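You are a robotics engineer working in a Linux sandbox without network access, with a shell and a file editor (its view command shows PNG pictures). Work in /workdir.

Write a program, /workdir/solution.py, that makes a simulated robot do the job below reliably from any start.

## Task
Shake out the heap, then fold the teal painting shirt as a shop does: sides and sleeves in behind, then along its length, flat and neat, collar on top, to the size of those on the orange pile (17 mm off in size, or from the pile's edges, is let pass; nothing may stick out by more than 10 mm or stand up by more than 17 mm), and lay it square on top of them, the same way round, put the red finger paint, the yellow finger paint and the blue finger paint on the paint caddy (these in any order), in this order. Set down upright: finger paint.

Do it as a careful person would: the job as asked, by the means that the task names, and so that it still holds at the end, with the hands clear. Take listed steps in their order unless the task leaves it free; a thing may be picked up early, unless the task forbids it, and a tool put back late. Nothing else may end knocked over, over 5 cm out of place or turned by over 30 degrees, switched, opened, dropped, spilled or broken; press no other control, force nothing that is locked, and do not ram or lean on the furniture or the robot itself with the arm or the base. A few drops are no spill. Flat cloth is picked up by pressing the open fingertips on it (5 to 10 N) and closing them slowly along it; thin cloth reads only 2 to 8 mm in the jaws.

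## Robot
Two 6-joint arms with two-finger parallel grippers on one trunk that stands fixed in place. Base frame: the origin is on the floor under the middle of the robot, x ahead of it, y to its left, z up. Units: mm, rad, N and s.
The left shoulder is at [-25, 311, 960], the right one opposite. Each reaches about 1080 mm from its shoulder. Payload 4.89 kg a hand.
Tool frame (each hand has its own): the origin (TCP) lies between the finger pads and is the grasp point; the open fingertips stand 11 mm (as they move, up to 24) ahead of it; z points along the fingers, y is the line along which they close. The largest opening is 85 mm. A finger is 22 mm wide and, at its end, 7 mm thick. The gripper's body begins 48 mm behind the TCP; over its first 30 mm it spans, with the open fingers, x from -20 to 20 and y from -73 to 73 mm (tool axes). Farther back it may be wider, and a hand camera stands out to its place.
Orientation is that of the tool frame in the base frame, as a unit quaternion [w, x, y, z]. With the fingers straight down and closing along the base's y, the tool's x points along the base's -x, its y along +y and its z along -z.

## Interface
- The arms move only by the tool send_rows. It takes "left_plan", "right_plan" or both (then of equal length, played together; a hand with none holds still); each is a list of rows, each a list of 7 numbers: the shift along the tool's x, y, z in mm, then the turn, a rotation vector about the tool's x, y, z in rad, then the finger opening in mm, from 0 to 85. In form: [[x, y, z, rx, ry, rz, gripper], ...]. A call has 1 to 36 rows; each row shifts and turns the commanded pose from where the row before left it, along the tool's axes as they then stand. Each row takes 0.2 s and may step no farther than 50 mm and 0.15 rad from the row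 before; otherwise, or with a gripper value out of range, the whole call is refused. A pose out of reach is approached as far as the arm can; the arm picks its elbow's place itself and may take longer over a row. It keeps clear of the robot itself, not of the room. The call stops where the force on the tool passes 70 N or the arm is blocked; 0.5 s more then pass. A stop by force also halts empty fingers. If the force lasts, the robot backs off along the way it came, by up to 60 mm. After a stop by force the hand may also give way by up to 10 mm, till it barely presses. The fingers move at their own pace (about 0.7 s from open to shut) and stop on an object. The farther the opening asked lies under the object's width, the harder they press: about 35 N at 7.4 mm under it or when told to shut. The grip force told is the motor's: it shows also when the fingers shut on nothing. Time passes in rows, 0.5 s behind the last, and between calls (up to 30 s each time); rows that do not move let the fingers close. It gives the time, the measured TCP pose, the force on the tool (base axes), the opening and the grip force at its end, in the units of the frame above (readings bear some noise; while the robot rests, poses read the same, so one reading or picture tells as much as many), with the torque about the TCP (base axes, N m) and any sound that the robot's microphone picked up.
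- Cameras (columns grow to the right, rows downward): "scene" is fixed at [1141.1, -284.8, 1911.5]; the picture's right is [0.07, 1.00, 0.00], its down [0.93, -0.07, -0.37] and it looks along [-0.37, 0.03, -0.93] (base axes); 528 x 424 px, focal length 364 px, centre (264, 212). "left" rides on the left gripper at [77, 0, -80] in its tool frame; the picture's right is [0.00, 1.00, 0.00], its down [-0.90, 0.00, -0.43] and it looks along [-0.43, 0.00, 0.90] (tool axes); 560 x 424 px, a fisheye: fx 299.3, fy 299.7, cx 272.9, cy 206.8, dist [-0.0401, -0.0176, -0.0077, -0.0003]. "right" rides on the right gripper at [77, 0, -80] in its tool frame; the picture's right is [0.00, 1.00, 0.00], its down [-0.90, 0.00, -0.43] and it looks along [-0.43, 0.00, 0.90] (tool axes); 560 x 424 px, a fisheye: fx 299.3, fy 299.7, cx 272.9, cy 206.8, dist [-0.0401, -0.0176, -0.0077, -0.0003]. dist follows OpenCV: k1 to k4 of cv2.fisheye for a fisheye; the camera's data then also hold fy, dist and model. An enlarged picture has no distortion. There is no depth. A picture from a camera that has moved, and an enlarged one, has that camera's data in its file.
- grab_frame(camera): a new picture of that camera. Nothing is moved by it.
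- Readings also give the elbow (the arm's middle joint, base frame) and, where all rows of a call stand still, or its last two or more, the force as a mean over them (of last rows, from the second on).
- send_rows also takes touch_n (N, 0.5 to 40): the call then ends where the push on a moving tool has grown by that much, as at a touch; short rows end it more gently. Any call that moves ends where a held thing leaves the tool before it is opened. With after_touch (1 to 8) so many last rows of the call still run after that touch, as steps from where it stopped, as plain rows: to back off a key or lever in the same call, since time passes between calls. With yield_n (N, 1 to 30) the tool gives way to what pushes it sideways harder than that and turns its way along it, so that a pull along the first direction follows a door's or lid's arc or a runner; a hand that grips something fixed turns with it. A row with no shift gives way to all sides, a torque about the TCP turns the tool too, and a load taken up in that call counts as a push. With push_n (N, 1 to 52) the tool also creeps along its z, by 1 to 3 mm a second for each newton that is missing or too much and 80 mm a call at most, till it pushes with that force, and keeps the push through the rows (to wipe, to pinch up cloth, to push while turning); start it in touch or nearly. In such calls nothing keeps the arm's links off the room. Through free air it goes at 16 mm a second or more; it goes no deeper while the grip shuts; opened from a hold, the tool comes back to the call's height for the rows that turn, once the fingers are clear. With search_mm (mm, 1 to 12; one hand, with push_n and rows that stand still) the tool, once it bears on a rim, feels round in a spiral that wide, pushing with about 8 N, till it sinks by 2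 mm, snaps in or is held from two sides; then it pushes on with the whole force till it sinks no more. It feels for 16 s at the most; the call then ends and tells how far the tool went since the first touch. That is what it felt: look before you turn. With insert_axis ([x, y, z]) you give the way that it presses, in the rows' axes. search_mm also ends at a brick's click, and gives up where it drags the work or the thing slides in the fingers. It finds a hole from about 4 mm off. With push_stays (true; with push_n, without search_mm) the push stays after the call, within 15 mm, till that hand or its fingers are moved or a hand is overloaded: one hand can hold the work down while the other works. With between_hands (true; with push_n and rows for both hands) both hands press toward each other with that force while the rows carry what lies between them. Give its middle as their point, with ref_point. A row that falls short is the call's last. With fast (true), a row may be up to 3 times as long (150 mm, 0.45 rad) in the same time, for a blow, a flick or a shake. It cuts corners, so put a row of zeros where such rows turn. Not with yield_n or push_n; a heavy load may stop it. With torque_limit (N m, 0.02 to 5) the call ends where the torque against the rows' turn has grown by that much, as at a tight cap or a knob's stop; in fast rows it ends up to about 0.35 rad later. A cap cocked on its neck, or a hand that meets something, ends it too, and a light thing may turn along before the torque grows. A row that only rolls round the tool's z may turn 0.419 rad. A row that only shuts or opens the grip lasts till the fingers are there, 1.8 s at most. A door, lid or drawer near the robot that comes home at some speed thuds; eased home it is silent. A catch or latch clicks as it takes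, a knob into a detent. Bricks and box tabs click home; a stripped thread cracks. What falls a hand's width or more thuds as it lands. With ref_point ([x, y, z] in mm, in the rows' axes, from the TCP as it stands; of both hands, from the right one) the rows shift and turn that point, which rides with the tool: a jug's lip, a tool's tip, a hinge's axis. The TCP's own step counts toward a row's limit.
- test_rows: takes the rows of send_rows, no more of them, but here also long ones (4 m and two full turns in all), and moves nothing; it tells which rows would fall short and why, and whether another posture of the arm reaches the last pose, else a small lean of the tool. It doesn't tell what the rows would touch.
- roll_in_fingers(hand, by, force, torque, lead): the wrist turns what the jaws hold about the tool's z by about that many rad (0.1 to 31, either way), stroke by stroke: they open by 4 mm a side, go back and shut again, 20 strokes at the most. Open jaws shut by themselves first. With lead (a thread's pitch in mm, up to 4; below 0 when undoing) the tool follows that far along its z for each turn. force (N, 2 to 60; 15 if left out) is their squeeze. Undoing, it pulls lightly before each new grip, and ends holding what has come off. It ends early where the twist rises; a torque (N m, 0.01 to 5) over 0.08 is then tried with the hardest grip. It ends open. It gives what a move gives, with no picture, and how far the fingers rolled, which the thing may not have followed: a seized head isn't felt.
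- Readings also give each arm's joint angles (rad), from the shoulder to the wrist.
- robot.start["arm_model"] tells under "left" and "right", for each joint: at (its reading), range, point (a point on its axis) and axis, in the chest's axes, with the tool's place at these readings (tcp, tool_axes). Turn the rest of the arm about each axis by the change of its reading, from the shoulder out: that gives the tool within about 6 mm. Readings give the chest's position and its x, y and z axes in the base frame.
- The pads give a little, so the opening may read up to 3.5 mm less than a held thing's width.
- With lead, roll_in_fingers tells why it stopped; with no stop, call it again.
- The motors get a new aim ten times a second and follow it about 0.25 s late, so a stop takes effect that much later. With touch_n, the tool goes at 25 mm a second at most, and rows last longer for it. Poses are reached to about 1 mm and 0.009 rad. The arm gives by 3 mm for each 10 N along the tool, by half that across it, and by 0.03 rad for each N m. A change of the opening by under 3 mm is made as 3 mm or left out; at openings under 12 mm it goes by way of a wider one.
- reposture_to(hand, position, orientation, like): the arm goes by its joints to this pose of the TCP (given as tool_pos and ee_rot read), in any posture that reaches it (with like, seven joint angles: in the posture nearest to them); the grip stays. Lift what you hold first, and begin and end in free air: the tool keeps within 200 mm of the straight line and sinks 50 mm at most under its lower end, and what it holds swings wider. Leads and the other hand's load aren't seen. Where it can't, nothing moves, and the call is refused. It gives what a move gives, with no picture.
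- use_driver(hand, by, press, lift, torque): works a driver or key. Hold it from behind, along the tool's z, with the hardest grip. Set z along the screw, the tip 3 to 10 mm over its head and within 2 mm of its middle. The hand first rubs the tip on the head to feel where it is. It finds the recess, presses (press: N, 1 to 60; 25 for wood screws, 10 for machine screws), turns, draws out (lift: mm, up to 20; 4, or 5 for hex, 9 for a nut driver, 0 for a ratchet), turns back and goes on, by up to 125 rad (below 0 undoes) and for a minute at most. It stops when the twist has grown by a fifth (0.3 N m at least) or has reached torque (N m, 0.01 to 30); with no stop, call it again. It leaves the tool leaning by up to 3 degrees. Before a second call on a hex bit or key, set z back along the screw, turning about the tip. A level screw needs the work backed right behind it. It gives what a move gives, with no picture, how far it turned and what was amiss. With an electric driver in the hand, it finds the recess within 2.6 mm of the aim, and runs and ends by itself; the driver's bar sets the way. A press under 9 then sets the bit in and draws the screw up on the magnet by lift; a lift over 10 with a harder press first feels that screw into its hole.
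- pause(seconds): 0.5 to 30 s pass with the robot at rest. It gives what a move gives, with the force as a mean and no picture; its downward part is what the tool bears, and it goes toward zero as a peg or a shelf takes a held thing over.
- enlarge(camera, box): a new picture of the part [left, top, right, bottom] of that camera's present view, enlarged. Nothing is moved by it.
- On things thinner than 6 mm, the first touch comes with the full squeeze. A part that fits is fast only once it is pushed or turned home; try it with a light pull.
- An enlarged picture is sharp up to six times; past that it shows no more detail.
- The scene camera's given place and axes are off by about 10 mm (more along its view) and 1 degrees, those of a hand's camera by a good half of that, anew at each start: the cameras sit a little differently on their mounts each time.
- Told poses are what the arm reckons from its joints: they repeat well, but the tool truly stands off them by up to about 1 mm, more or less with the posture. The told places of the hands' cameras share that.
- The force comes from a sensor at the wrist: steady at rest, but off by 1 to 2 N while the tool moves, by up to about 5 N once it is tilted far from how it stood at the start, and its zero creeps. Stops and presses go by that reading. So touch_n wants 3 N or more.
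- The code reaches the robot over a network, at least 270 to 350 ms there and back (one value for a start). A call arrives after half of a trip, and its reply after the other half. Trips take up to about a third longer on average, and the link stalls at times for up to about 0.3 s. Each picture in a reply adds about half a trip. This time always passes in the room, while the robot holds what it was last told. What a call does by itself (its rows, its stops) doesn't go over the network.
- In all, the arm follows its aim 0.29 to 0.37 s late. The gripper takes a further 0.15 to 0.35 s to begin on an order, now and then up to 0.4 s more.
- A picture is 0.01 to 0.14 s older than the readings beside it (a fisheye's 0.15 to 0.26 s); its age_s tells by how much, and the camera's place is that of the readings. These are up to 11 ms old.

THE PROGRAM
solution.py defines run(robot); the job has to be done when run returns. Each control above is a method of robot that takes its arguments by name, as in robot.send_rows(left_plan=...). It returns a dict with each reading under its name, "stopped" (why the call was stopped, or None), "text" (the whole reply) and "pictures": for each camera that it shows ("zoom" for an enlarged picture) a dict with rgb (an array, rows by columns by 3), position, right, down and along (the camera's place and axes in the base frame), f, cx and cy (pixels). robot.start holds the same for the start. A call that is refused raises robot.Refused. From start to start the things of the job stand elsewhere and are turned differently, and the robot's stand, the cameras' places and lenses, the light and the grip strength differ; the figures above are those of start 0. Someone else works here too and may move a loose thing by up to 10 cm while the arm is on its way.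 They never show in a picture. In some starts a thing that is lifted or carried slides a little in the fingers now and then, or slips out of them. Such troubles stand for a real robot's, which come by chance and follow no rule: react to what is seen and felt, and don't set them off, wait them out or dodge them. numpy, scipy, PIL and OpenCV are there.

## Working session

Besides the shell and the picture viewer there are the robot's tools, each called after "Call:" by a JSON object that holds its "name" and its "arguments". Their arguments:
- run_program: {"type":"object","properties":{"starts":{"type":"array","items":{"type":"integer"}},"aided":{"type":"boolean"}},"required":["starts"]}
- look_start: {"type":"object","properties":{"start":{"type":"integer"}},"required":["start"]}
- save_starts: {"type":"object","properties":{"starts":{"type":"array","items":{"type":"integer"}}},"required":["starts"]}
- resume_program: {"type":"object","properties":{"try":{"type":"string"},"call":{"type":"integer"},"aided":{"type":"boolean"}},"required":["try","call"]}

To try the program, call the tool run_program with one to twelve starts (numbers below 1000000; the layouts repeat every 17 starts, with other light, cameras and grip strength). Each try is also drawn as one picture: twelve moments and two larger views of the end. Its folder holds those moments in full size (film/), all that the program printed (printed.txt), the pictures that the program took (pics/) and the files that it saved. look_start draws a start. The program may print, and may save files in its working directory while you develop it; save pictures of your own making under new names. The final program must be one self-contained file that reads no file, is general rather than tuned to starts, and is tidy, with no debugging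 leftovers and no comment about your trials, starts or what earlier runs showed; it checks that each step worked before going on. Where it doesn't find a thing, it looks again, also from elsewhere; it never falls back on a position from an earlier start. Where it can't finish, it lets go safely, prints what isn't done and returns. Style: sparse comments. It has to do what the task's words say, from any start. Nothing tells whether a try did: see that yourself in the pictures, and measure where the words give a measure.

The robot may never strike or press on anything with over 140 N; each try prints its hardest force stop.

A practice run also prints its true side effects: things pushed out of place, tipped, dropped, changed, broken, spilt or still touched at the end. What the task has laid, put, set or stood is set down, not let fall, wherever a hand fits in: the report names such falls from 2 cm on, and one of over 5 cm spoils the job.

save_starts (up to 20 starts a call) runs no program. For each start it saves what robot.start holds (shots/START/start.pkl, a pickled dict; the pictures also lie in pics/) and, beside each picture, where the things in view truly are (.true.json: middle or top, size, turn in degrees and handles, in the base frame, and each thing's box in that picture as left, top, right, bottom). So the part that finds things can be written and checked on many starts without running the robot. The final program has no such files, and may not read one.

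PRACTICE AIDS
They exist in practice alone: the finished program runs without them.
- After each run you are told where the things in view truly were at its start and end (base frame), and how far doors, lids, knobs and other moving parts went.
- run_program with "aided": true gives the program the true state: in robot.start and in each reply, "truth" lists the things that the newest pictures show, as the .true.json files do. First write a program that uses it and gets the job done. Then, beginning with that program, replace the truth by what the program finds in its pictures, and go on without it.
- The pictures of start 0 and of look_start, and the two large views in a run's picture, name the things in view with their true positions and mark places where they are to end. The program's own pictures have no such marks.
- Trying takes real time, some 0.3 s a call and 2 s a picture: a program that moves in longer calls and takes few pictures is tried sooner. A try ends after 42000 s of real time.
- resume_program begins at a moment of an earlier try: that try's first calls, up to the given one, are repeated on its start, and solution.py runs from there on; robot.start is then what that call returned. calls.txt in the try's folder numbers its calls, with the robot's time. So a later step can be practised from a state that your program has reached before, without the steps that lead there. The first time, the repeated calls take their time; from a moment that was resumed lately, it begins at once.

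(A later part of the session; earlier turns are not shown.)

```bash
cd /workdir; cat src/a_geom.py src/b_cam.py src/c_rig.py
```

```text
"""Shakes out the teal shirt, folds it onto the orange pile and stands the finger paints in the caddy."""

from contextlib import suppress

import cv2
import numpy as np
from scipy import ndimage
from scipy.optimize import least_squares, minimize
from scipy.signal import find_peaks
from scipy.spatial import cKDTree
from scipy.spatial.transform import Rotation
from scipy.stats import theilslopes

rad = np.radians
UP = np.array([0.0, 0.0, 1.0])
DOWN = np.diag([-1.0, 1.0, -1.0])
HANDS = ("left", "right")
SIDE = {"left": 1, "right": -1}


class Trouble(Exception):
    """A step did not work and cannot be made good."""


# ---------------------------------------------------------------- geometry

def unit(v):
    v = np.asarray(v, float)
    return v / (np.linalg.norm(v) + 1e-12)


def turn(vector):
    return Rotation.from_rotvec(vector).as_matrix()


def turn_of(R):
    return Rotation.from_matrix(R).as_rotvec()


def rz(angle):
    return turn([0, 0, angle])


def heading(angle):
    return np.array([np.cos(angle), np.sin(angle), 0.0])


def azimuth(v):
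    return np.arctan2(v[1], v[0])


def wrap(angle):
    return (angle + np.pi) % (2 * np.pi) - np.pi


def at(p, z):
    return np.array([p[0], p[1], z], float)


def blend(R0, R1, u):
    return R0 @ turn(u * turn_of(R0.T @ R1))


def aim(az, tilt=0.0, roll=0.0):
    """Fingers leaning from straight down toward az; with no roll they close across az."""
    return rz(az) @ turn([0, -tilt, 0]) @ DOWN @ rz(roll)


def outward(hand, p):
    """Azimuth of the arm's plane when its wrist is over p."""
    w = np.asarray(p[:2], float) - [60, 420 * SIDE[hand]]
    return azimuth(w) + SIDE[hand] * np.arcsin(min(1.0, 134 / np.linalg.norm(w)))


def joints(hand, p, R):
    """Joint angles for a tool pose, and the reach in mm that is then left."""
    M = np.diag([1.0, SIDE[hand], 1.0])
    z, x = M @ R[:, 2], M @ R[:, 0]
    w = M @ np.asarray(p, float) - 242 * z - [60, 420, 960]
    q1 = -azimuth(w) - np.arcsin(min(1.0, 134 / np.hypot(w[0], w[1])))
    d, n = heading(-q1), heading(-q1 - np.pi / 2)
    q5 = np.arccos(np.clip(z @ n, -0.9999, 0.9999))
    u = z - np.cos(q5) * n
    phi = np.arctan2(-u @ d, -u[2])
    axis = np.cos(phi) * d - np.sin(phi) * UP
    w = w - 100 * axis
    length = np.hypot(w @ d, w[2])
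    q3 = np.arccos(np.clip((length ** 2 - 425 ** 2 - 392 ** 2) / (2 * 425 * 392), -1, 1))
    q2 = np.arctan2(w @ d, w[2]) - np.arctan2(392 * np.sin(q3), 425 + 392 * np.cos(q3))
    q4 = (q2 + q3 - phi + 1.3) % (2 * np.pi) - 1.3
    q6 = np.arctan2(x @ np.cross(z, axis), -x @ axis)
    return np.array([q1, q2, 0.0, q3, q4, q5, q6]), 817 - length


def spare(hand, p, R):
    """How comfortably a pose is reached, in mm; below zero it is not."""
    q, left = joints(hand, p, R)
    return min(left, 300 * (3.02 - abs(q[6])), 300 * (np.sin(q[5]) - 0.25), 300 * (2.6 - q[3]), 300 * (4.7 - q[4]))


def bones(hand, p, R):
    """Points along the upper arm, and along the rest of the arm."""
    q, mirror = joints(hand, p, R)[0], np.array([1.0, SIDE[hand], 1.0])
    d, n, shoulder = heading(-q[0]), heading(-q[0] - np.pi / 2), np.array([60.0, 420, 960])
    elbow = shoulder + 425 * (np.sin(q[1]) * d + np.cos(q[1]) * UP)
    wrist = elbow + 392 * (np.sin(q[1] + q[3]) * d + np.cos(q[1] + q[3]) * UP)
    chain = [mirror * v for v in (elbow + 11 * n, wrist + 11 * n, wrist + 134 * n)] + [p - 242 * R[:, 2], p - 65 * R[:, 2]]
    return (mirror * np.linspace(shoulder + 138 * n, elbow + 138 * n, 12),
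            np.concatenate([np.linspace(a, b, 10) for a, b in zip(chain, chain[1:])]))


def elbow_room(left, right):
    """How far the arms stay from stopping each other, in mm."""
    return min(np.linalg.norm(a[:, None] - b[None], axis=-1).min() - (135 if i and j else 175)
               for i, a in enumerate(bones("left", *left)) for j, b in enumerate(bones("right", *right)))


def fingertips(opening):
    """How far the fingertips stand ahead of the TCP."""
    return np.sqrt(57 ** 2 - (opening / 2 - 6.3) ** 2) - 33


def touching(P, R, z, opening=20):
    """The TCP that puts the lowest edge of the fingers on P, at height z."""
    return at(P, z) - R @ [-10.7 * np.clip(8 * R[2, 0], -1, 1), 0, fingertips(opening)]


def viewing(target, R, distance, ray=(-0.14, 0.0, 0.99)):
    """The TCP from which the hand's camera has the target along a ray."""
    return target - distance * (R @ ray) - R @ [77, 0, -80]


# ---------------------------------------------------------------- pictures

WOOD = np.array([163.0, 136.0, 97.0])


class Picture:
    """A picture whose camera pose is read through the mount corrections found so far."""

    def __init__(self, data, camera, mounts):
        self.data, self.camera, self.mounts = data, camera, mounts
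        self.rgb = np.ascontiguousarray(data["rgb"])
        self.fisheye = data.get("model") == "fisheye"
        self.focal = np.array([data["f"], data.get("fy", data["f"])])
        self.centre = np.array([data["cx"], data["cy"]]) - 0.5
        axes = np.column_stack([data["right"], data["down"], data["along"]])
        self.axes = Rotation.from_matrix(axes).as_matrix()

    def pose(self):
        fix = self.mounts[self.camera]
        return np.asarray(self.data["position"]) + self.axes @ fix[:3], self.axes @ turn(fix[3:])

    def _bend(self, t):
        return t * (1 + sum(k * t ** (2 * i + 2) for i, k in enumerate(self.data["dist"])))

    def pixels(self, points):
        origin, axes = self.pose()
        c = (np.asarray(points, float) - origin) @ axes
        if self.fisheye:
            r = np.hypot(c[..., 0], c[..., 1]) + 1e-9
            t = np.arctan2(r, c[..., 2])
            scale = np.where(t < 1.15, self._bend(t), 9.0) / r
        else:
            scale = 1 / np.maximum(c[..., 2], 1e-3)
        return self.centre + self.focal * c[..., :2] * scale[..., None]

    def rays(self, pixels):
        v = (np.asarray(pixels, float) - self.centre) / self.focal
        if self.fisheye:
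            r = np.linalg.norm(v, axis=-1) + 1e-9
            grid = np.linspace(0, 1.3, 400)
            v = v * (np.tan(np.interp(r, self._bend(grid), grid)) / r)[..., None]
        d = np.concatenate([v, np.ones_like(v[..., :1])], -1) @ self.pose()[1].T
        return d / np.linalg.norm(d, axis=-1, keepdims=True)

    def on_plane(self, pixels, z):
        origin, d = self.pose()[0], self.rays(pixels)
        return origin + d * ((z - origin[2]) / d[..., 2])[..., None]

    def sample(self, points, image=None):
        uv = self.pixels(points).astype(np.float32)
        return cv2.remap(self.rgb if image is None else image, uv[..., 0], uv[..., 1], cv2.INTER_LINEAR)


class Map:
    """A level grid: rows run along the base's x, columns along its y."""

    def __init__(self, centre, half, z, step=1.0):
        half = np.broadcast_to(half, 2)
        self.origin, self.z, self.step = np.asarray(centre[:2], float) - half, z, step
        self.shape = tuple(int(2 * h / step) for h in half)
        self.points = self.place(np.moveaxis(np.indices(self.shape), 0, -1))

    def place(self, cells):
        xy = self.origin + np.asarray(cells, float) * self.step
        return np.concatenate([xy, np.full_like(xy[..., :1], self.z)], -1)

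    def cell(self, points):
        return (np.asarray(points, float)[..., :2] - self.origin) / self.step

    def read(self, image, points):
        cells = np.moveaxis(self.cell(points), -1, 0)
        return ndimage.map_coordinates(image.astype(np.float32), cells, order=1, mode="nearest")


def hsv(rgb):
    h, s, v = np.moveaxis(cv2.cvtColor(rgb.astype(np.float32) / 255, cv2.COLOR_RGB2HSV), -1, 0)
    return h, s, v


def is_wood(rgb):
    h, s, v = hsv(rgb)
    return (h > 15) & (h < 58) & (s > 0.08) & (s < 0.66) & (v > 0.25)


def disc(radius):
    return cv2.getStructuringElement(cv2.MORPH_ELLIPSE, (2 * int(radius) + 1,) * 2)


def opened(mask, radius):
    return cv2.morphologyEx(mask.astype(np.uint8), cv2.MORPH_OPEN, disc(radius)) > 0


def closed(mask, radius):
    return cv2.morphologyEx(mask.astype(np.uint8), cv2.MORPH_CLOSE, disc(radius)) > 0


def blobs(mask, least=1):
    """The connected parts of a mask, the largest first."""
    labels, count = ndimage.label(mask)
    sizes = np.bincount(labels.ravel(), minlength=count + 1)[1:]
    return [labels == i + 1 for i in np.argsort(-sizes) if sizes[i] >= least]


# ---------------------------------------------------------------- calibration on the table's grain


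def grain(picture, grid):
    rgb = picture.sample(grid.points)
    origin = picture.pose()[0]
    steep = np.linalg.norm(grid.points - origin, axis=-1) < 1.75 * (origin[2] - grid.z)
    good = cv2.erode((is_wood(rgb) & steep).astype(np.uint8), disc(3))
    tone = np.log(rgb[..., 1:].astype(np.float32).sum(-1) + 20)

    def smooth(sigma):
        weight = good.astype(np.float32)
        return cv2.GaussianBlur(tone * weight, (0, 0), sigma) / (cv2.GaussianBlur(weight, (0, 0), sigma) + 1e-4)

    fine = (smooth(0.8) - smooth(3.0)) * good
    # The grain runs mostly one way; weighting the changes along it pins down both directions.
    return fine + 2.5 * cv2.Sobel(cv2.GaussianBlur(fine, (0, 0), 1.0), -1, 1, 0, ksize=1) * good, good


def match_grain(a, b, grid, reach, half=20):
    """Places in a, where they show in b, and how sharply that is known."""
    (ta, ga), (tb, gb) = a, b
    found, pad = [], half + reach
    both = cv2.blur((ga & gb).astype(np.float32), (2 * half, 2 * half))
    for i in range(pad, grid.shape[0] - pad, half + 4):
        for j in range(pad, grid.shape[1] - pad, half + 4):
            if both[i, j] < 0.85:
                continue
            score = cv2.matchTemplate(tb[i - pad:i + pad, j - pad:j + pad],
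                                      ta[i - half:i + half, j - half:j + half], cv2.TM_CCOEFF_NORMED)
            r, c = np.unravel_index(np.argmax(score), score.shape)
            if score[r, c] < 0.6 or not (0 < r < 2 * reach and 0 < c < 2 * reach):
                continue
            s = score[r - 1:r + 2, c - 1:c + 2].astype(float)
            cross = (s[0, 2] + s[2, 0] - s[0, 0] - s[2, 2]) / 4
            curve = np.array([[2 * s[1, 1] - s[0, 1] - s[2, 1], cross], [cross, 2 * s[1, 1] - s[1, 0] - s[1, 2]]])
            if np.linalg.eigvalsh(curve)[0] < 0.01:
                continue
            shift = np.linalg.solve(curve, [(s[2, 1] - s[0, 1]) / 2, (s[1, 2] - s[1, 0]) / 2])
            found.append((grid.place([i, j]), grid.place([i + r - reach, j + c - reach] + shift),
                          np.linalg.cholesky(curve / 0.15).T))
    return found


def calibrate(pictures, mounts, grid):
    """Corrects the mounts so that all pictures agree on the table top."""
    names = list(mounts)
    prior = np.concatenate([[9, 9, 14, .014, .014, .014] if n == "scene" else [4, 4, 5, .008, .008, .008]
                            for n in names])
    for reach, loose in ((22, 3.0), (8, 1.0), (3, 0.6)):
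        grains = [grain(p, grid) for p in pictures]
        pairs = []
        for i, a in enumerate(pictures):
            for j, b in enumerate(pictures[:i]):
                if a.camera == b.camera == "scene":
                    continue
                found = match_grain(grains[i], grains[j], grid, reach)
                if len(found) >= 3:
                    pa, pb, weight = map(np.array, zip(*found))
                    pairs.append((a, a.pixels(pa), b, b.pixels(pb), weight))

        def residuals(x):
            mounts.update(zip(names, (x * prior).reshape(-1, 6)))
            gaps = [np.einsum("nij,nj->ni", w, (a.on_plane(ua, grid.z) - b.on_plane(ub, grid.z))[:, :2]).ravel()
                    for a, ua, b, ub, w in pairs]
            return np.concatenate(gaps + [0.4 * loose * x])

        start = np.concatenate([mounts[n] for n in names]) / prior
        fit = least_squares(residuals, start, loss="cauchy" if reach < 20 else "soft_l1", f_scale=loose, max_nfev=30)
        residuals(fit.x)


# ---------------------------------------------------------------- motion

class Path:
    """The rows of one hand, as poses in the base frame."""

    def __init__(self, hand, p, R, grip):
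        self.hand, self.start, self.p, self.R, self.grip, self.rows = hand, p, p, R, grip, []

    def add(self, p, R, grip=None):
        self.p, self.R = np.asarray(p, float), R
        self.grip = self.grip if grip is None else float(grip)
        self.rows.append((self.p, self.R, self.grip))
        return self

    def to(self, p=None, R=None, grip=None, step=45.0, rows=1):
        p0, R0 = self.p, self.R
        p, R = p0 if p is None else np.asarray(p, float), R0 if R is None else R
        roll = 0.0
        if step:
            # A large roll goes the way that the wrist's range allows.
            roll = joints(self.hand, p0, R0)[0][6] - joints(self.hand, p, R)[0][6]
            roll = SIDE[self.hand] * roll if abs(roll) > 2.5 else 0.0
            R = R @ rz(-roll)
            need = max(np.linalg.norm(p - p0) / step, np.linalg.norm(turn_of(R0.T @ R) + roll * UP) / 0.14)
            rows = max(rows, int(np.ceil(need)))
        for u in np.arange(1, rows + 1) / rows:
            self.add(p0 + (p - p0) * u, blend(R0, R, u) @ rz(roll * u), grip)
        return self

    def by(self, shift, **options):
        return self.to(self.p + shift, **options)

    def wait(self, rows):
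        for _ in range(rows):
            self.add(self.p, self.R)
        return self

    def jaws(self, grip, rows=3, shift=(0, 0, 0.2)):
        """Works the fingers evenly; the small shift keeps the rows at their usual pace."""
        p0, g0 = self.p, self.grip
        for u in np.arange(1, rows + 1) / rows:
            self.add(p0 + u * np.asarray(shift), self.R, g0 + (grip - g0) * u)
        return self


def calmed(path, rows):
    """The path averaged over the rows of one swing, which leaves hanging cloth still."""
    places = np.array([path.start] * (rows - 1) + [row[0] for row in path.rows] + [path.p] * (rows - 1))
    path.wait(rows - 1)
    path.rows = [(places[i:i + rows].mean(0), R, grip) for i, (_, R, grip) in enumerate(path.rows)]
    return path


class Rig:
    """The robot, with the poses that it was last told and the cameras' corrections."""

    def __init__(self, robot):
        self.robot, self.reading = robot, robot.start
        self.mounts = {name: np.zeros(6) for name in ("scene",) + HANDS}
        self.gains = {}
        self.told = {hand: self.measured(hand) for hand in HANDS}
        self.grip = {hand: min(85.0, self.opening(hand)) for hand in HANDS}

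    def measured(self, hand):
        w, x, y, z = self.reading[hand + "_ee_rot"]
        return np.array(self.reading[hand + "_tool_pos"], float), Rotation.from_quat([x, y, z, w]).as_matrix()

    def opening(self, hand):
        return self.reading[hand + "_opening"]

    def force(self, hand):
        return np.array(self.reading[hand + "_force"], float)

    def call(self, name, **arguments):
        reply = getattr(self.robot, name)(**arguments)
        if "left_tool_pos" in reply:
            self.reading = reply
        return reply

    def path(self, hand):
        return Path(hand, *self.told[hand], self.grip[hand])

    def paths(self):
        return [self.path(hand) for hand in HANDS]

    def go(self, *paths, **options):
        if not self.play(*paths, **options):
            raise Trouble("an arm was stopped")

    def play(self, *paths, **options):
        """Runs the paths together; tells whether they ran to their end."""
        count = max(len(path.rows) for path in paths)
        limit = 3 if options.get("fast") else 1
        wanted, paths = paths, [self.path(path.hand) for path in paths]
        for rows in zip(*(path.wait(count - len(path.rows)).rows for path in wanted)):
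            parts = max(max(np.linalg.norm(p - path.p) / 49, np.linalg.norm(turn_of(path.R.T @ R)) / 0.147)
                        for path, (p, R, _) in zip(paths, rows))
            for path, row in zip(paths, rows):
                path.to(*row, rows=max(1, int(np.ceil(parts / limit))), step=None)
        for first in range(0, len(paths[0].rows), 36):
            plans = {}
            for path in paths:
                p, R = self.told[path.hand]
                plans[path.hand + "_plan"] = plan = []
                for q, S, grip in path.rows[first:first + 36]:
                    plan.append([float(v) for v in (*(R.T @ (q - p)), *turn_of(R.T @ S), grip)])
                    p, R = q, S
            stopped = self.call("send_rows", **plans, **options)["stopped"]
            whole = not stopped
            for path in paths:
                p, R, self.grip[path.hand] = path.rows[first:first + 36][-1]
                now = self.measured(path.hand)
                give = 0.45 * np.linalg.norm(self.force(path.hand))
                miss = max(np.linalg.norm(now[0] - p), 200 * np.linalg.norm(turn_of(now[1].T @ R))) - give
                self.told[path.hand] = now if stopped or miss > 3 else (p, R)
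                whole = whole and miss < 15
            if not whole:
                return False
        return True

    def balanced(self, data, camera):
        """A camera's colours are balanced on its first view of the table's wood."""
        if camera not in self.gains:
            rgb = Picture(data, camera, self.mounts).sample(Map([860, 0], [180, 640], TABLE, 8.0).points)
            self.gains[camera] = WOOD / np.median(rgb[is_wood(rgb)], axis=0)
        return Picture(dict(data, rgb=np.clip(data["rgb"] * self.gains[camera], 0, 255).astype(np.uint8)), camera, self.mounts)

    def picture(self, camera):
        return self.balanced(self.call("grab_frame", camera=camera)["pictures"][camera], camera)

    def close_up(self, overview, points):
        """An enlarged scene picture that takes in the points."""
        uv = overview.pixels(points)
        size = overview.rgb.shape[1::-1]
        low, high = np.clip(uv.min(0), 0, size), np.clip(uv.max(0), 0, size)
        reply = self.call("enlarge", camera="scene", box=[int(v) for v in (*low, *high)])
        return self.balanced(reply["pictures"]["zoom"], "scene")
```

```bash
cd /workdir; cat src/d_find.py src/d_table.py src/e_hands.py src/z_run.py
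```

```text
# ---------------------------------------------------------------- finding things

TABLE = 740.0
PILE_TOP = TABLE + 34
FOLDED = np.array([229.0, 189.0])
PRINT_DOTS = {175: (-82, -28), 335: (-90, 12), 0: (-66, 39), 48: (-38, 30), 125: (-28, 0), 222: (-39, -31)}


def hue_gap(h, hue):
    return np.abs((h - hue + 180) % 360 - 180)


def middle(mask):
    return np.argwhere(mask).mean(0)


def hull(mask):
    filled = np.zeros(mask.shape, np.uint8)
    cv2.fillConvexPoly(filled, cv2.convexHull(np.argwhere(mask)[:, ::-1].astype(np.int32)), 1)
    return filled > 0


def is_teal(rgb):
    h, s, v = hsv(rgb)
    return (hue_gap(h, 172) < 23) & (s > 0.3) & (v > 0.05)


def is_orange(rgb):
    h, s, v = hsv(rgb)
    return (hue_gap(h, 22) < 16) & (s > 0.62) & (v > 0.15)


def is_pale(rgb):
    _, s, v = hsv(rgb)
    return (s < 0.3) & (v > 0.25)


def shirt_mask(picture, grid):
    """The teal shirt with its print, or None."""
    rgb = picture.sample(grid.points)
    parts = blobs(opened(is_teal(rgb), 2 / grid.step), 3000 / grid.step ** 2)
    if not parts:
        return None
    white = opened(hull(parts[0]) & is_pale(rgb) & (hsv(rgb)[2] > 0.5), 3 / grid.step)
    return ndimage.binary_fill_holes(blobs(closed(parts[0] | white, 4 / grid.step))[0])


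def find_edge(picture, y):
    """The x of the table's near edge, over the stretch of y given."""
    grid = Map([640, np.mean(y)], [160, np.ptp(y) / 2], TABLE, 1.0)
    rgb = np.median(picture.sample(grid.points).astype(float), axis=1)
    tone = ndimage.gaussian_filter1d(rgb[:, 0] + rgb[:, 1] - rgb[:, 2], 2.5, order=1)
    return grid.origin[0] + np.argmax(tone[5:-5]) + 5


def find_orange(picture):
    grid = Map([880, 0], [260, 560], PILE_TOP - 8, 3.0)
    rgb = picture.sample(grid.points)
    for part in blobs(opened(is_orange(rgb), 2), 1500):
        if (hull(part) & is_pale(rgb)).sum() > 200:
            return grid.place(np.argwhere(hull(part)))
    return None


def find_print(picture, grid, shirt):
    """The middle and heading of the folded shirt that a mask covers, by its print, or None."""
    rgb = picture.sample(grid.points)
    for part in blobs(opened(is_pale(rgb) & hull(shirt), 2), 3000):
        oval = hull(part)
        white = np.median(rgb[part], axis=0)
        h, s, _ = hsv(np.clip(rgb * (220 / white), 0, 255))
        seen, model = [], []
        for dot in blobs(opened(oval & (s > 0.3), 4), 150):
            tone = np.degrees(np.angle(np.exp(1j * rad(h[dot])).mean()))
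            hue = min(PRINT_DOTS, key=lambda k: hue_gap(tone, k))
            if dot.sum() < 800 and hue_gap(tone, hue) < 20:
                seen.append(complex(*grid.place(middle(dot))[:2]))
                model.append(complex(*PRINT_DOTS[hue]))
        if len(seen) >= 4:
            seen, model = np.array(seen), np.array(model)
            angle = np.angle(np.sum((seen - seen.mean()) * np.conj(model - model.mean())))
            shifts = seen - model * np.exp(1j * angle)
            if np.abs(shifts - shifts.mean()).max() < 9:
                return np.array([shifts.mean().real, shifts.mean().imag, grid.z]), angle
    return None


def outline(mask, grid):
    line = max(cv2.findContours(mask.astype(np.uint8), cv2.RETR_EXTERNAL, cv2.CHAIN_APPROX_NONE)[0], key=len)
    return grid.place(line[:, 0, ::-1])


def footprint(pictures, grid):
    """Where all pictures show the shirt; what is raised off the table drops out."""
    mask, seen = np.ones(grid.shape, bool), np.zeros(grid.shape, bool)
    for picture in pictures:
        rgb = picture.sample(grid.points)
        teal = closed(is_teal(rgb), 3)
        mask &= teal | (rgb.max(-1) < 25)
        seen |= teal
    parts = blobs(opened(mask & seen, 2), 3000)
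    return ndimage.binary_fill_holes(parts[0]) if parts else None


def low_ends(picture, centre):
    """Rays to the low ends of the shirt that hangs about centre, and the shirt's mask."""
    origin = picture.pose()[0]
    across = np.cross(unit(at(centre - origin, 0)), UP)
    sheet = centre + np.arange(-130, 170)[:, None, None] * UP + np.arange(-170, 171)[:, None] * across
    r, g, b = np.moveaxis(cv2.GaussianBlur(picture.sample(sheet).astype(np.float32), (0, 0), 1.5), -1, 0)
    parts = blobs(opened((g - r > 0.28 * g) & (np.abs(b - 0.92 * g) < 0.25 * g + 3) | (r + g + b < 20), 4), 2500)
    parts = [part for part in parts if part[-1].any()]
    if not parts:
        return [], None
    low = ndimage.gaussian_filter1d(np.where(parts[0].any(0), parts[0].argmax(0), len(sheet)).astype(float), 1.5)
    ends = find_peaks(-low, prominence=7, distance=18)[0]
    rays = []
    for end in ends[low[ends] < low.min() + 65]:
        near = np.arange(max(0, end - 14), min(len(low), end + 15))
        rays.append(unit(sheet[int(low[end]), int(near[low[near] < low[end] + 5].mean())] - origin))
    return rays, picture.pixels(sheet[parts[0]][::5])


def hanging_ends(pictures, centre):
    """The two places that best explain the low ends in all pictures, or None."""
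    views = [(picture, *low_ends(picture, centre)) for picture in pictures]
    rays = [(picture.pose()[0], ray) for picture, found, _ in views for ray in found]
    origins, rays = (np.reshape([item[i] for item in rays], (-1, 3)) for i in (0, 1))
    points = (origins[:, None] + np.arange(170, 430, 4)[:, None] * rays[:, None]).reshape(-1, 3)
    if not len(points):
        return None
    miss = np.minimum(np.linalg.norm(np.cross(points[:, None] - origins, rays), axis=-1), 25) ** 2
    outside = sum(np.minimum(cKDTree(mask).query(picture.pixels(points))[0], 25) ** 2
                  for picture, _, mask in views if mask is not None)
    cost = np.minimum(miss[:, None], miss[None]).sum(-1) + outside + outside[:, None]
    gap = points[:, None] - points
    cost += 0.01 * (np.linalg.norm(gap[..., :2], axis=-1) - 75) ** 2 + 1e4 * (np.linalg.norm(gap, axis=-1) < 35)
    return points[list(np.unravel_index(np.argmin(cost), cost.shape))]


def side_of(mask, grid, p, u, first, last):
    """The mask's edge to the left of the line through p along u, between two distances: a point and a direction."""
    v, along = np.cross(UP, u), np.arange(first, last, 4.0)
    inside = grid.read(mask, p + along[:, None, None] * u + np.arange(-260.0, 260)[:, None] * v) > 0.5
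    along, aside = along[inside.any(1)], 259.5 - inside[inside.any(1), ::-1].argmax(1)
    if len(along) < 5:
        raise Trouble("the shirt does not lie as it should")
    slope = theilslopes(aside, along)[0]
    return p + np.median(aside - slope * along) * v, unit(u + slope * v)


def crossing(mask, grid, p, u):
    """Where the line through p along u enters and leaves the mask."""
    line = p + np.arange(-450.0, 450)[:, None] * u
    inside = np.flatnonzero(grid.read(mask, line) > 0.5)
    if not len(inside):
        raise Trouble("the shirt does not lie as it should")
    return line[inside[0]], line[inside[-1]]


class Table:
    """What is known of the table: its near edge and the orange pile."""

    def __init__(self, rig):
        self.rig, self.overview = rig, rig.picture("scene")
        self.edge = self.pile = self.facing = self.rim = self.right = None

    def look(self, centre, half, z=TABLE + 4, step=1.0):
        grid = Map(centre, half, z, step)
        corners = grid.points[::grid.shape[0] - 1, ::grid.shape[1] - 1].reshape(-1, 3)
        return self.rig.close_up(self.overview, corners), grid

    def survey(self):
        """Views the table with all cameras, makes them agree, and finds the edge and the pile."""
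        rig = self.rig
        orange = find_orange(self.overview)
        if orange is None:
            self.stand_back()
            orange = find_orange(rig.picture("scene"))
        if orange is None:
            raise Trouble("the orange pile was not found")
        pile, right = orange.mean(0), orange[:, 1].min()
        edge = find_edge(self.overview, [right - 380, right - 40])
        targets = {"left": at(pile, TABLE) + [-110, 130, 0], "right": np.array([edge + 200, right - 230, TABLE])}
        pictures = [self.look(targets["right"], 330)[0], self.look(targets["left"] + [60, 30, 0], 260)[0]]
        for off, tilt, roll, distance in ((0, 25, 80, 330), (0, 10, 0, 430), (35, 20, -60, 330)):
            paths = []
            for hand, target in targets.items():
                R = aim(outward(hand, target) - SIDE[hand] * rad(off), rad(tilt), -SIDE[hand] * rad(roll))
                paths.append(rig.path(hand).to(viewing(target, R, distance + 40 * (hand == "left")), R, 85).wait(2))
            rig.go(*paths)
            pictures += [rig.picture(hand) for hand in HANDS]
        calibrate(pictures, rig.mounts, Map([880, right - 60], [340, 620], TABLE, 2.0))
        self.edge, self.right, self.pile = find_edge(pictures[0], [right - 380, right - 40]), right, pile
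        self.clear_view()
        if not (self.find_pile() or any(self.find_pile(picture) for picture in pictures if picture.camera == "left")):
            raise Trouble("the orange pile was not found")

    def find_pile(self, picture=None):
        """Looks where the pile was; tells whether its print was seen."""
        picture, grid = picture or self.look(self.pile, 240, PILE_TOP)[0], Map(self.pile, 240, PILE_TOP)
        parts = blobs(opened(is_orange(picture.sample(grid.points)), 4), 8000)
        found = parts and find_print(picture, grid, parts[0])
        if found:
            self.pile, self.facing = found
            self.rim = picture.on_plane(picture.pixels(outline(hull(parts[0]), grid)), PILE_TOP - 12)
            self.right = self.rim[:, 1].min()
        return bool(found)

    def reach_left(self):
        """How much reach the right hand has left over the pile's far half."""
        return joints("right", self.pile + [50, -60, 230], aim(self.facing, 1.1))[1]

    def floor(self, points):
        """The height of what lies under the points."""
        gap = (np.abs((points - self.pile) @ rz(self.facing))[:, :2] - FOLDED / 2).max(1)
        z = TABLE + (PILE_TOP + 8 - TABLE) * np.clip((52 - gap) / 30, 0, 1)
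        return np.where(points[:, 0] > self.edge - 10, z, 0.0)

    def stand_back(self):
        self.rig.go(*(path.to([330, 400 * SIDE[path.hand], 1100], DOWN) for path in self.rig.paths()))

    def clear_view(self, paths=None):
        left, right = paths or self.rig.paths()
        left.to([self.edge - 100, self.right + 130, 960], aim(rad(-60)))
        right.to([self.edge - 70, self.right - 480, 960], aim(rad(100)))
        self.rig.go(left, right)


# ---------------------------------------------------------------- handling cloth

BODY = np.array([[x, y, -48] for x in (-22, 22) for y in (-60, 60)] + [[0, 0, -20]]
                + [[x, y, -110] for x in (-42, 42) for y in (-42, 42)]
                + [[x, y, z] for x in (60, 98) for y in (-20, 20) for z in (-65, -105)])


def hold(middle, az, span, rows=0, pitch=0.0, splay=0.0, rise=0.0, yaws=(-90, 90)):
    """Two hands side by side, facing az, reached after some rows; rise lifts the left one."""
    return np.array([*middle, az, span, pitch, splay, rise, *rad(yaws), rows], float)


def lean_to_reach(hand, P, R, margin=30, easing=0.3):
    """The least lean of the tool, to or from its shoulder, that lets the fingertips reach P."""
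    axis = np.cross(heading(outward(hand, P)), UP)
    folded = joints(hand, P - 20 * R[:, 2], R)[0][3] > 2.45
    best = -np.inf, R
    for degrees in range(86):
        S = turn(axis * rad(-degrees if folded else degrees)) @ R
        q, left = joints(hand, P - 20 * S[:, 2], S)
        if q[3] < 2.45 if folded else left > margin - easing * degrees:
            return S
        best = max(best, (left, S), key=lambda item: item[0])
    return best[1]


class Hands:
    """Moves of one or both hands with cloth."""

    def __init__(self, rig, table):
        self.rig, self.table, self.go, self.paths = rig, table, rig.go, rig.paths

    def headroom(self, p, R):
        points = p + BODY @ R.T
        return (points[:, 2] - self.table.floor(points)).min() - 4

    def pose(self, key, hand):
        az, span, pitch, splay, rise = key[3:8]
        P = key[:3] + heading(az + np.pi / 2) * SIDE[hand] * span / 2 + UP * rise * (hand == "left")
        P[2] = max(P[2], self.table.floor(P[None])[0] + 2)
        yaw = key[8 + HANDS.index(hand)]
        R = rz(az) @ turn([0, -pitch, 0]) @ turn([-splay * SIDE[hand], 0, 0]) @ aim(yaw)
        twist = az + yaw - outward(hand, P)
        R = lean_to_reach(hand, P, R @ rz(twist - np.clip(twist, -2.8, 2.8)))
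        p = P - 20 * R[:, 2]
        return p + UP * max(0.0, -self.headroom(p, R)), R

    def held(self, az, **options):
        """The present hold, facing about az."""
        A, B = (p + 20 * R[:, 2] for p, R in (self.rig.told[hand] for hand in HANDS))
        return hold(at((A + B) / 2, B[2]), az + wrap(azimuth(B - A) + np.pi / 2 - az),
                    np.linalg.norm((A - B)[:2]), rise=A[2] - B[2], **options)

    def rigid(self, az):
        """The present hold, and poses for holds that keep the hands as they stand to each other; span adds to theirs."""
        held = {hand: (p + 20 * R[:, 2], R) for hand, (p, R) in self.rig.told.items()}
        centre = (held["left"][0] + held["right"][0]) / 2

        def pose(key, hand, lean=True):
            offset = rz(key[3] - az) @ (held[hand][0] - centre)
            P = key[:3] + offset + unit(offset) * key[4] / 2
            R = rz(key[3]) @ turn([0, -key[5], 0]) @ turn([-key[6] * SIDE[hand], 0, 0]) @ rz(-az) @ held[hand][1]
            if lean and joints(hand, P - 20 * R[:, 2], R)[1] < 2:
                R = lean_to_reach(hand, P, R, 3, 0)
            return P - 20 * R[:, 2], R

        return hold(centre, az, 0), pose

    def carry(self, keys, calm=1, pose=None):
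        """Paths through holds. Averaging over one swing of the cloth (calm rows) leaves it hanging still."""
        pose = pose or self.pose
        rows = [a + (b - a) * u for a, b in zip(keys, keys[1:]) for u in np.arange(1, b[-1] + 1) / b[-1]]
        rows = np.array([keys[0]] * (calm - 1) + rows + [keys[-1]] * (calm - 1))
        paths = self.paths()
        for path in paths:
            odd = turn_of(path.R @ pose(keys[0], path.hand)[1].T)
            for i in range(len(rows) - calm + 1):
                p, R = pose(rows[i:i + calm].mean(0), path.hand)
                S = turn(odd * max(0.0, 1 - (i + 1) / 8)) @ R
                path.add(p + 20 * (R[:, 2] - S[:, 2]), S)
        return paths

    def stances(self, hand, P, z, az, lean=0):
        """Tool orientations for a pinch with the jaws across az, the nearest to a lean (degrees) first."""
        found = []
        for off in range(-60, 61, 5):
            if abs(az + rad(off) - outward(hand, P)) > 2.95:
                continue
            for tilt in range(-50, 66, 5):
                R = aim(az + rad(off), rad(tilt))
                p = touching(P, R, z)
                if min(spare(hand, p, R), spare(hand, p + 45 * UP, R)) > 7 and self.headroom(p, R) > 0:
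                    found.append((abs(off) + 0.4 * abs(tilt - lean) + (tilt - lean) ** 2 / 400, R))
        if not found:
            raise Trouble("the shirt is out of reach")
        return sorted(found, key=lambda item: item[0])

    def pair_stance(self, points, z, yaws, leans):
        """Orientations for a pinch with both hands that keep the arms apart."""
        left, right = (self.stances(hand, P, z, yaw, lean) for hand, P, yaw, lean in zip(HANDS, points, yaws, leans))
        pairs = sorted(((a + b, A, B) for a, A in left[:150] for b, B in right[:10]), key=lambda item: item[0])
        rooms = []
        for _, A, B in pairs:
            a, b = touching(points[0], A, z), touching(points[1], B, z)
            rooms.append(min(elbow_room((a + [0, y, 40], A), (b, B)) for y in (0, 60, 120)))
            if rooms[-1] > 8:
                break
        return pairs[np.argmax(rooms)][1:]

    def hover(self, spots, z, openings):
        paths = {}
        for hand in sorted(spots, reverse=True):
            (P, R), path, opening = spots[hand], self.rig.path(hand), openings[HANDS.index(hand)]
            over = touching(P, R, z + 40)
            if "right" in paths and P[1] < spots["right"][0][1] + 100:
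                aside = over + [0, 170, 0]
                path.to(aside + UP * max(0.0, 15 - self.headroom(aside, R)), R, opening)
                path.wait(len(paths["right"].rows) - len(path.rows) - 3)
            else:
                path.to(over + 45 * UP, R, opening)
            paths[hand] = path.to(over, R, opening)
        self.go(*paths.values())

    def pinch(self, spots, z, openings, least, push=9.5):
        """Presses the fingertips on the cloth and shuts them, again and harder where they catch too little."""
        rig = self.rig
        self.hover(spots, z, openings)
        free, wide = {hand: rig.force(hand)[2] for hand in spots}, dict(rig.grip)
        self.go(*(rig.path(hand).to(touching(P, R, z + 12), rows=2).to(touching(P, R, z, wide[hand]), rows=3).wait(2)
                  for hand, (P, R) in spots.items()))
        hands = list(spots)
        for attempt in range(3):
            # The fingertips advance as they shut, so the hand gives way.
            back = {hand: (fingertips(30) - fingertips(wide[hand])) * rig.told[hand][1][:, 2] for hand in hands}
            if attempt:
                self.go(*(rig.path(hand).by(back[hand], grip=wide[hand]).wait(3) for hand in hands))
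            missing = {hand: np.clip(push + 1.5 * attempt - rig.force(hand)[2] + free[hand], -10, 8) for hand in hands}
            if max(abs(n) for n in missing.values()) > 1:
                self.go(*(rig.path(hand).by(-UP * n / 2.3).wait(1) for hand, n in missing.items()))
            if halfway := [rig.path(hand).jaws(wide[hand] / 2 + 15).jaws(30, 3, -0.6 * back[hand]).by(-0.4 * back[hand], rows=2)
                           for hand in hands if wide[hand] > 40]:
                self.go(*halfway)
            rig.play(*(rig.path(hand).to(grip=0) for hand in hands))
            hands = [hand for hand in hands if rig.opening(hand) < least]
            if not hands:
                break
        return self.holding(spots)

    def pinch_both(self, points, yaws, openings, least, z=TABLE - 2.5, leans=(0, 0)):
        return self.pinch(dict(zip(HANDS, zip(points, self.pair_stance(points, z, yaws, leans)))), z, openings, least)

    def tauten(self, most):
        """Moves the right hand away from the left one until the cloth between them pulls."""
        away = unit(self.rig.told["right"][0] - self.rig.told["left"][0])
        self.rig.play(self.rig.path("right").by(most * away, step=3.5), touch_n=3.5)

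    def holding(self, hands=HANDS):
        return min(self.rig.opening(hand) for hand in hands) >= 0.8

    def check_hold(self, hands=HANDS):
        if not self.holding(hands):
            raise Trouble("the shirt slipped from the fingers")

    def release(self, paths, opening, retreat, withdraw=0.0):
        """Opens the fingers at the end of the paths, draws them out of the cloth and clears the view."""
        for path in paths:
            path.jaws(opening, 1).wait(4)
            for shift in (retreat - withdraw * path.R[:, 2], 60 * UP):
                P = path.p + 20 * path.R[:, 2] + shift
                R = lean_to_reach(path.hand, P, path.R)
                path.to(P - 20 * R[:, 2], R, rows=2)
        self.table.clear_view(paths)

    def let_go(self):
        """Brings what is still held down on the table, opens the fingers and takes the hands clear."""
        rig, table = self.rig, self.table
        held = [hand for hand in HANDS if rig.grip[hand] in (0, POT_GRIP) and self.holding([hand])]
        if held:
            hand, other = held[0], HANDS[held[0] == "left"]
            rig.play(rig.path(other).to(grip=50).by(70 * UP).to([430, 480 * SIDE[other], 1100], DOWN))
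            p = rig.told[hand][0]
            if p[2] > CARRY + 20:
                P = np.array([table.edge + 190, table.right - 170, TABLE + 40])
                R = lean_to_reach(hand, P, aim(outward(hand, P)))
                rig.play(rig.path(hand).to(at(P, 1050), lean_to_reach(hand, at(P, 1050), R), step=25).to(at(P, CARRY), R, step=25))
            rig.play(rig.path(hand).to(at(rig.told[hand][0], TABLE + 30), step=10), touch_n=4)
        for hand in HANDS:
            if rig.told[hand][0][2] < 900:
                rig.play(rig.path(hand).to(grip=max(52, rig.grip[hand])).by(100 * UP, step=20))


# ---------------------------------------------------------------- the job

def run(robot):
    rig = Rig(robot)
    table = Table(rig)
    shirt = Shirt(rig, table)
    jobs = [("shake out the heap", [table.survey, shirt.hang_by_cuff, shirt.take_free_cuff, shirt.shake_and_spread]),
            ("fold the sides in", [shirt.turn_over, shirt.fold_sides]),
            ("fold the shirt onto the pile", [shirt.fold_onto_pile, shirt.check_on_pile]),
            ("put the paints on the caddy", [Paints(rig, table).put_away])]
    try:
        while jobs:
            for step in jobs[0][1]:
                step()
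            jobs.pop(0)
        print("All steps are done.")
    except (Trouble, ValueError, robot.Refused) as trouble:
        print(f"Stopped: {trouble}. Not done: {'; '.join(name for name, _ in jobs)}.")
        with suppress(robot.Refused):
            shirt.hands.let_go()
```

```bash
cd /workdir; ls dev runs | head -150 | tr '\n' ' '; echo; ls runs/038_start368 runs/038_start368/pics runs/040_start368 runs/036_start345 2>/dev/null| head -80 | tr '\n' ' '; cat dev/raw.py; cat dev/fin.py; cat dev/hook.py; cat dev/mk.sh dev/d.sh dev/final.sh
```

```text
dev: all.py an.py arms.py cf.py d.sh dbg.py dry.py dryr.py e1.py e10.py e11.py e12.py e13.py e14.py e15.py e16.py e17.py e2.py e3.py e4.py e5.py e6.py e7.py e8.py e9.py fc.py fin.py final.sh fl.py hm.py hook.py kin.py la.py lg.sh lib0.py mid.py mk.sh mont.py mounts005.pkl nk.py op.py p1.py pf.py pk.py pk2.py pv.py r166.py raw.py room.py rs.py side.py stages.py starts.py sub.py sy.py ta.py tall.py tcal.py tck.py tcuff.py top.py tp2.py tpile.py tpot.py tspots.py unused.py wb.py x1.py x2.py x3.py x4.py x5.py x6.py x7.py zl.py  runs: 002_start0 003_start16 003_start2 003_start4 003_start7 004_start0 004_start1 004_start12 004_start14 004_start16 004_start2 004_start4 004_start5 004_start9 005_start17 005_start20 005_start22 005_start24 005_start28 005_start30 005_start31 006_start0 007_start0 008_start0 009_start0 009_start1 009_start12 009_start14 009_start2 009_start9 010_start0 011_start0 012_start0 013_start0 014_start0 015_start34 015_start35 015_start36 015_start37 015_start38 015_start39 015_start40 015_start41 015_start42 015_start43 015_start45 015_start47 016_start51 016_start52 016_start53 016_start54 016_start55 016_start56 016_start57 016_start58 016_start59 016_start61 016_start62 016_start65 017_start68 017_start69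 017_start70 017_start71 017_start72 017_start73 017_start74 017_start75 017_start76 017_start78 017_start79 017_start82 018_start85 
runs/038_start368: calls.txt film film.png pics printed.txt solution.py  runs/038_start368/pics: 000_left.json 000_left.png 000_right.json 000_right.png 000_scene.json 000_scene.png 001_scene.json 001_scene.png 002_zoom.json 002_zoom.png 003_zoom.json 003_zoom.png 005_left.json 005_left.png 007_right.json 007_right.png 009_left.json 009_left.png 010_right.json 010_right.png 013_left.json 013_left.png 014_right.json 014_right.png 017_zoom.json 017_zoom.png 018_scene.json 018_scene.png 019_zoom.json 019_zoom.png 022_left.json 022_left.png 032_right.json 032_right.png 034_right.json 034_right.png 037_right.json 037_right.png 039_right.json 039_right.png 049_zoom.json 049_zoom.png 050_zoom.json 050_zoom.png  runs/040_start368: calls.txt film film.png log.txt pics printed.txt solution.py import json, glob, sys, numpy as np
from PIL import Image, ImageDraw
exec(open('/workdir/solution.py').read())
def raw(run, name, mounts=None):
    d = json.load(open(f'/workdir/runs/{run}/pics/{name}.json')); d['rgb'] = np.array(Image.open(f'/workdir/runs/{run}/pics/{name}.png').convert('RGB'))
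    cam = name.split('_')[1].replace('zoom', 'scene'); return Picture(d, cam, mounts or {cam: np.zeros(6)})
"""fin.py run [which]: the last (or an earlier) look at the packet in unaided tries."""
exec(open('/workdir/dev/raw.py').read()); import os
tiles = []
for d in sorted(glob.glob(f'/workdir/runs/{int(sys.argv[1]):03d}_*')):
    r = os.path.basename(d); names = sorted(os.path.basename(f)[:-4] for f in glob.glob(d + '/pics/*zoom.png')); o = find_orange(raw(r, '000_scene'))
    if o is None: continue
    c = at(o.mean(0), 798); g = Map(c, [160, 140], 798); seen = []
    for n in names:
        rgb = raw(r, n).sample(g.points)
        if is_teal(rgb).mean() > 0.15 and (rgb.max(-1) > 0).mean() > .97: seen.append((n, rgb))
    if not seen: continue
    n, rgb = seen[int(sys.argv[2]) if len(sys.argv) > 2 else -1]; im = Image.fromarray(rgb[::-1, ::-1].copy()); ImageDraw.Draw(im).text((3, 3), r[9:] + ' ' + n[:3], fill='yellow'); tiles.append(np.array(im))
while len(tiles) % 6: tiles.append(0 * tiles[0])
Image.fromarray(np.concatenate([np.concatenate(tiles[i:i + 6], 1) for i in range(0, len(tiles), 6)])).save('/workdir/pics/fin.png')
calibrate = lambda *a: None
dump = lambda: None
_fe = find_edge
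find_edge = lambda p, y: 591 if _fe(p, y) < 615 else 641
_fp = footprint
footprint = lambda pics, grid: _fp(pics[:1], grid)
_az = rad([-135, -90, -45, 15][LAYOUT % 4])
hanging_ends = lambda *a: np.array([HOOK + [8, 0, -480] + 65 * heading(_az), HOOK + [8, 0, -500] - 40 * heading(_az)])
Shirt.check_on_pile = lambda s: None
def _fake(sh, least):
    s = sh.table
    grid = Map([s.edge + 190, s.right - 170], [260, 350], 744); x, y = grid.points[..., 0] - s.edge, grid.points[..., 1]
    if TAG[0] == 'turn_over': yc = max(s.right - 185, -375); m = (x > 35) & (x < 330) & (abs(y - yc) < 165)
    elif TAG[0] == 'fold_sides': yc = max(s.right - 180, -330 + 0.9 * (s.edge - 590)); m = (x > 35 + 0.6 * abs(abs(y - yc) - 55)) & (x < 335) & (abs(y - yc) < 162)
    else: top = LEFTY[0] + 46; m = (x > 12) & (x < 179) & (y < top) & (y > top - 435)
    return m, grid
Shirt.look = _fake
_rel = Hands.release; LEFTY = [0]
def _r(s, paths, *a): LEFTY[0] = paths[0].p[1] + 20 * paths[0].R[1, 2]; _rel(s, paths, *a)
Hands.release = _r
_P = dict(zip(PAINT_HUES, [(np.array(t['centre']), UP if t['tilt'] < 45 else heading(np.pi)) for t in F.things if t['name'] == 'finger paint']))
_C = [(at(t['centre'], 776), rad(t['yaw'])) for t in F.things if 'caddy' in t['name']][0]
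find_pot = lambda p, c, *a: _P[c]
find_caddy = lambda *a: _C
_sd = Paints.set_down
def _set(s, c, g):
    _sd(s, c, g); _P[c] = at(s.rig.told['right'][0], 780), UP; log('GRASP', c, np.degrees(g[:2]).round())
Paints.set_down = _set

_rg = Hands.rigid
def _rigid(h, az):
    st, pose = _rg(h, az); log('GRASP tilts', [round(np.degrees(np.arccos(-R[2, 2] * .9999))) for p, R in h.rig.told.values()]); return st, pose
Hands.rigid = _rigid
_n = [0]
def _onp(s):
    _n[0] += 1; log('GRASP far', round(s.table.reach_left())) if _n[0] == 1 else 0
    return np.array([[65, 94.5], [65, -94.5]]) + [0, -14 * (_n[0] == 1)]
Shirt.on_pile = _onp
#!/bin/bash
cd /workdir; cat src/[a-y]_*.py dev/dbg.py "$@" > solution.py; python3 -c "compile(open('solution.py').read(),'s','exec')"
cd /workdir; python3 dev/dry.py ${1:-all} 2>&1 | tr '\n' ' ' | sed 's/# /\n/g; s/GRASP//g; s/all in//g; s/SPARE/\n   SPARE/g'
cd /workdir; python3 - <<'P'
import glob
open('solution.py', 'w').write('\n\n\n'.join(open(f).read().strip() for f in sorted(glob.glob('src/[a-z]_*.py'))) + '\n')
P
python3 dev/unused.py solution.py; python3 -c "import solution"; md5sum solution.py
```

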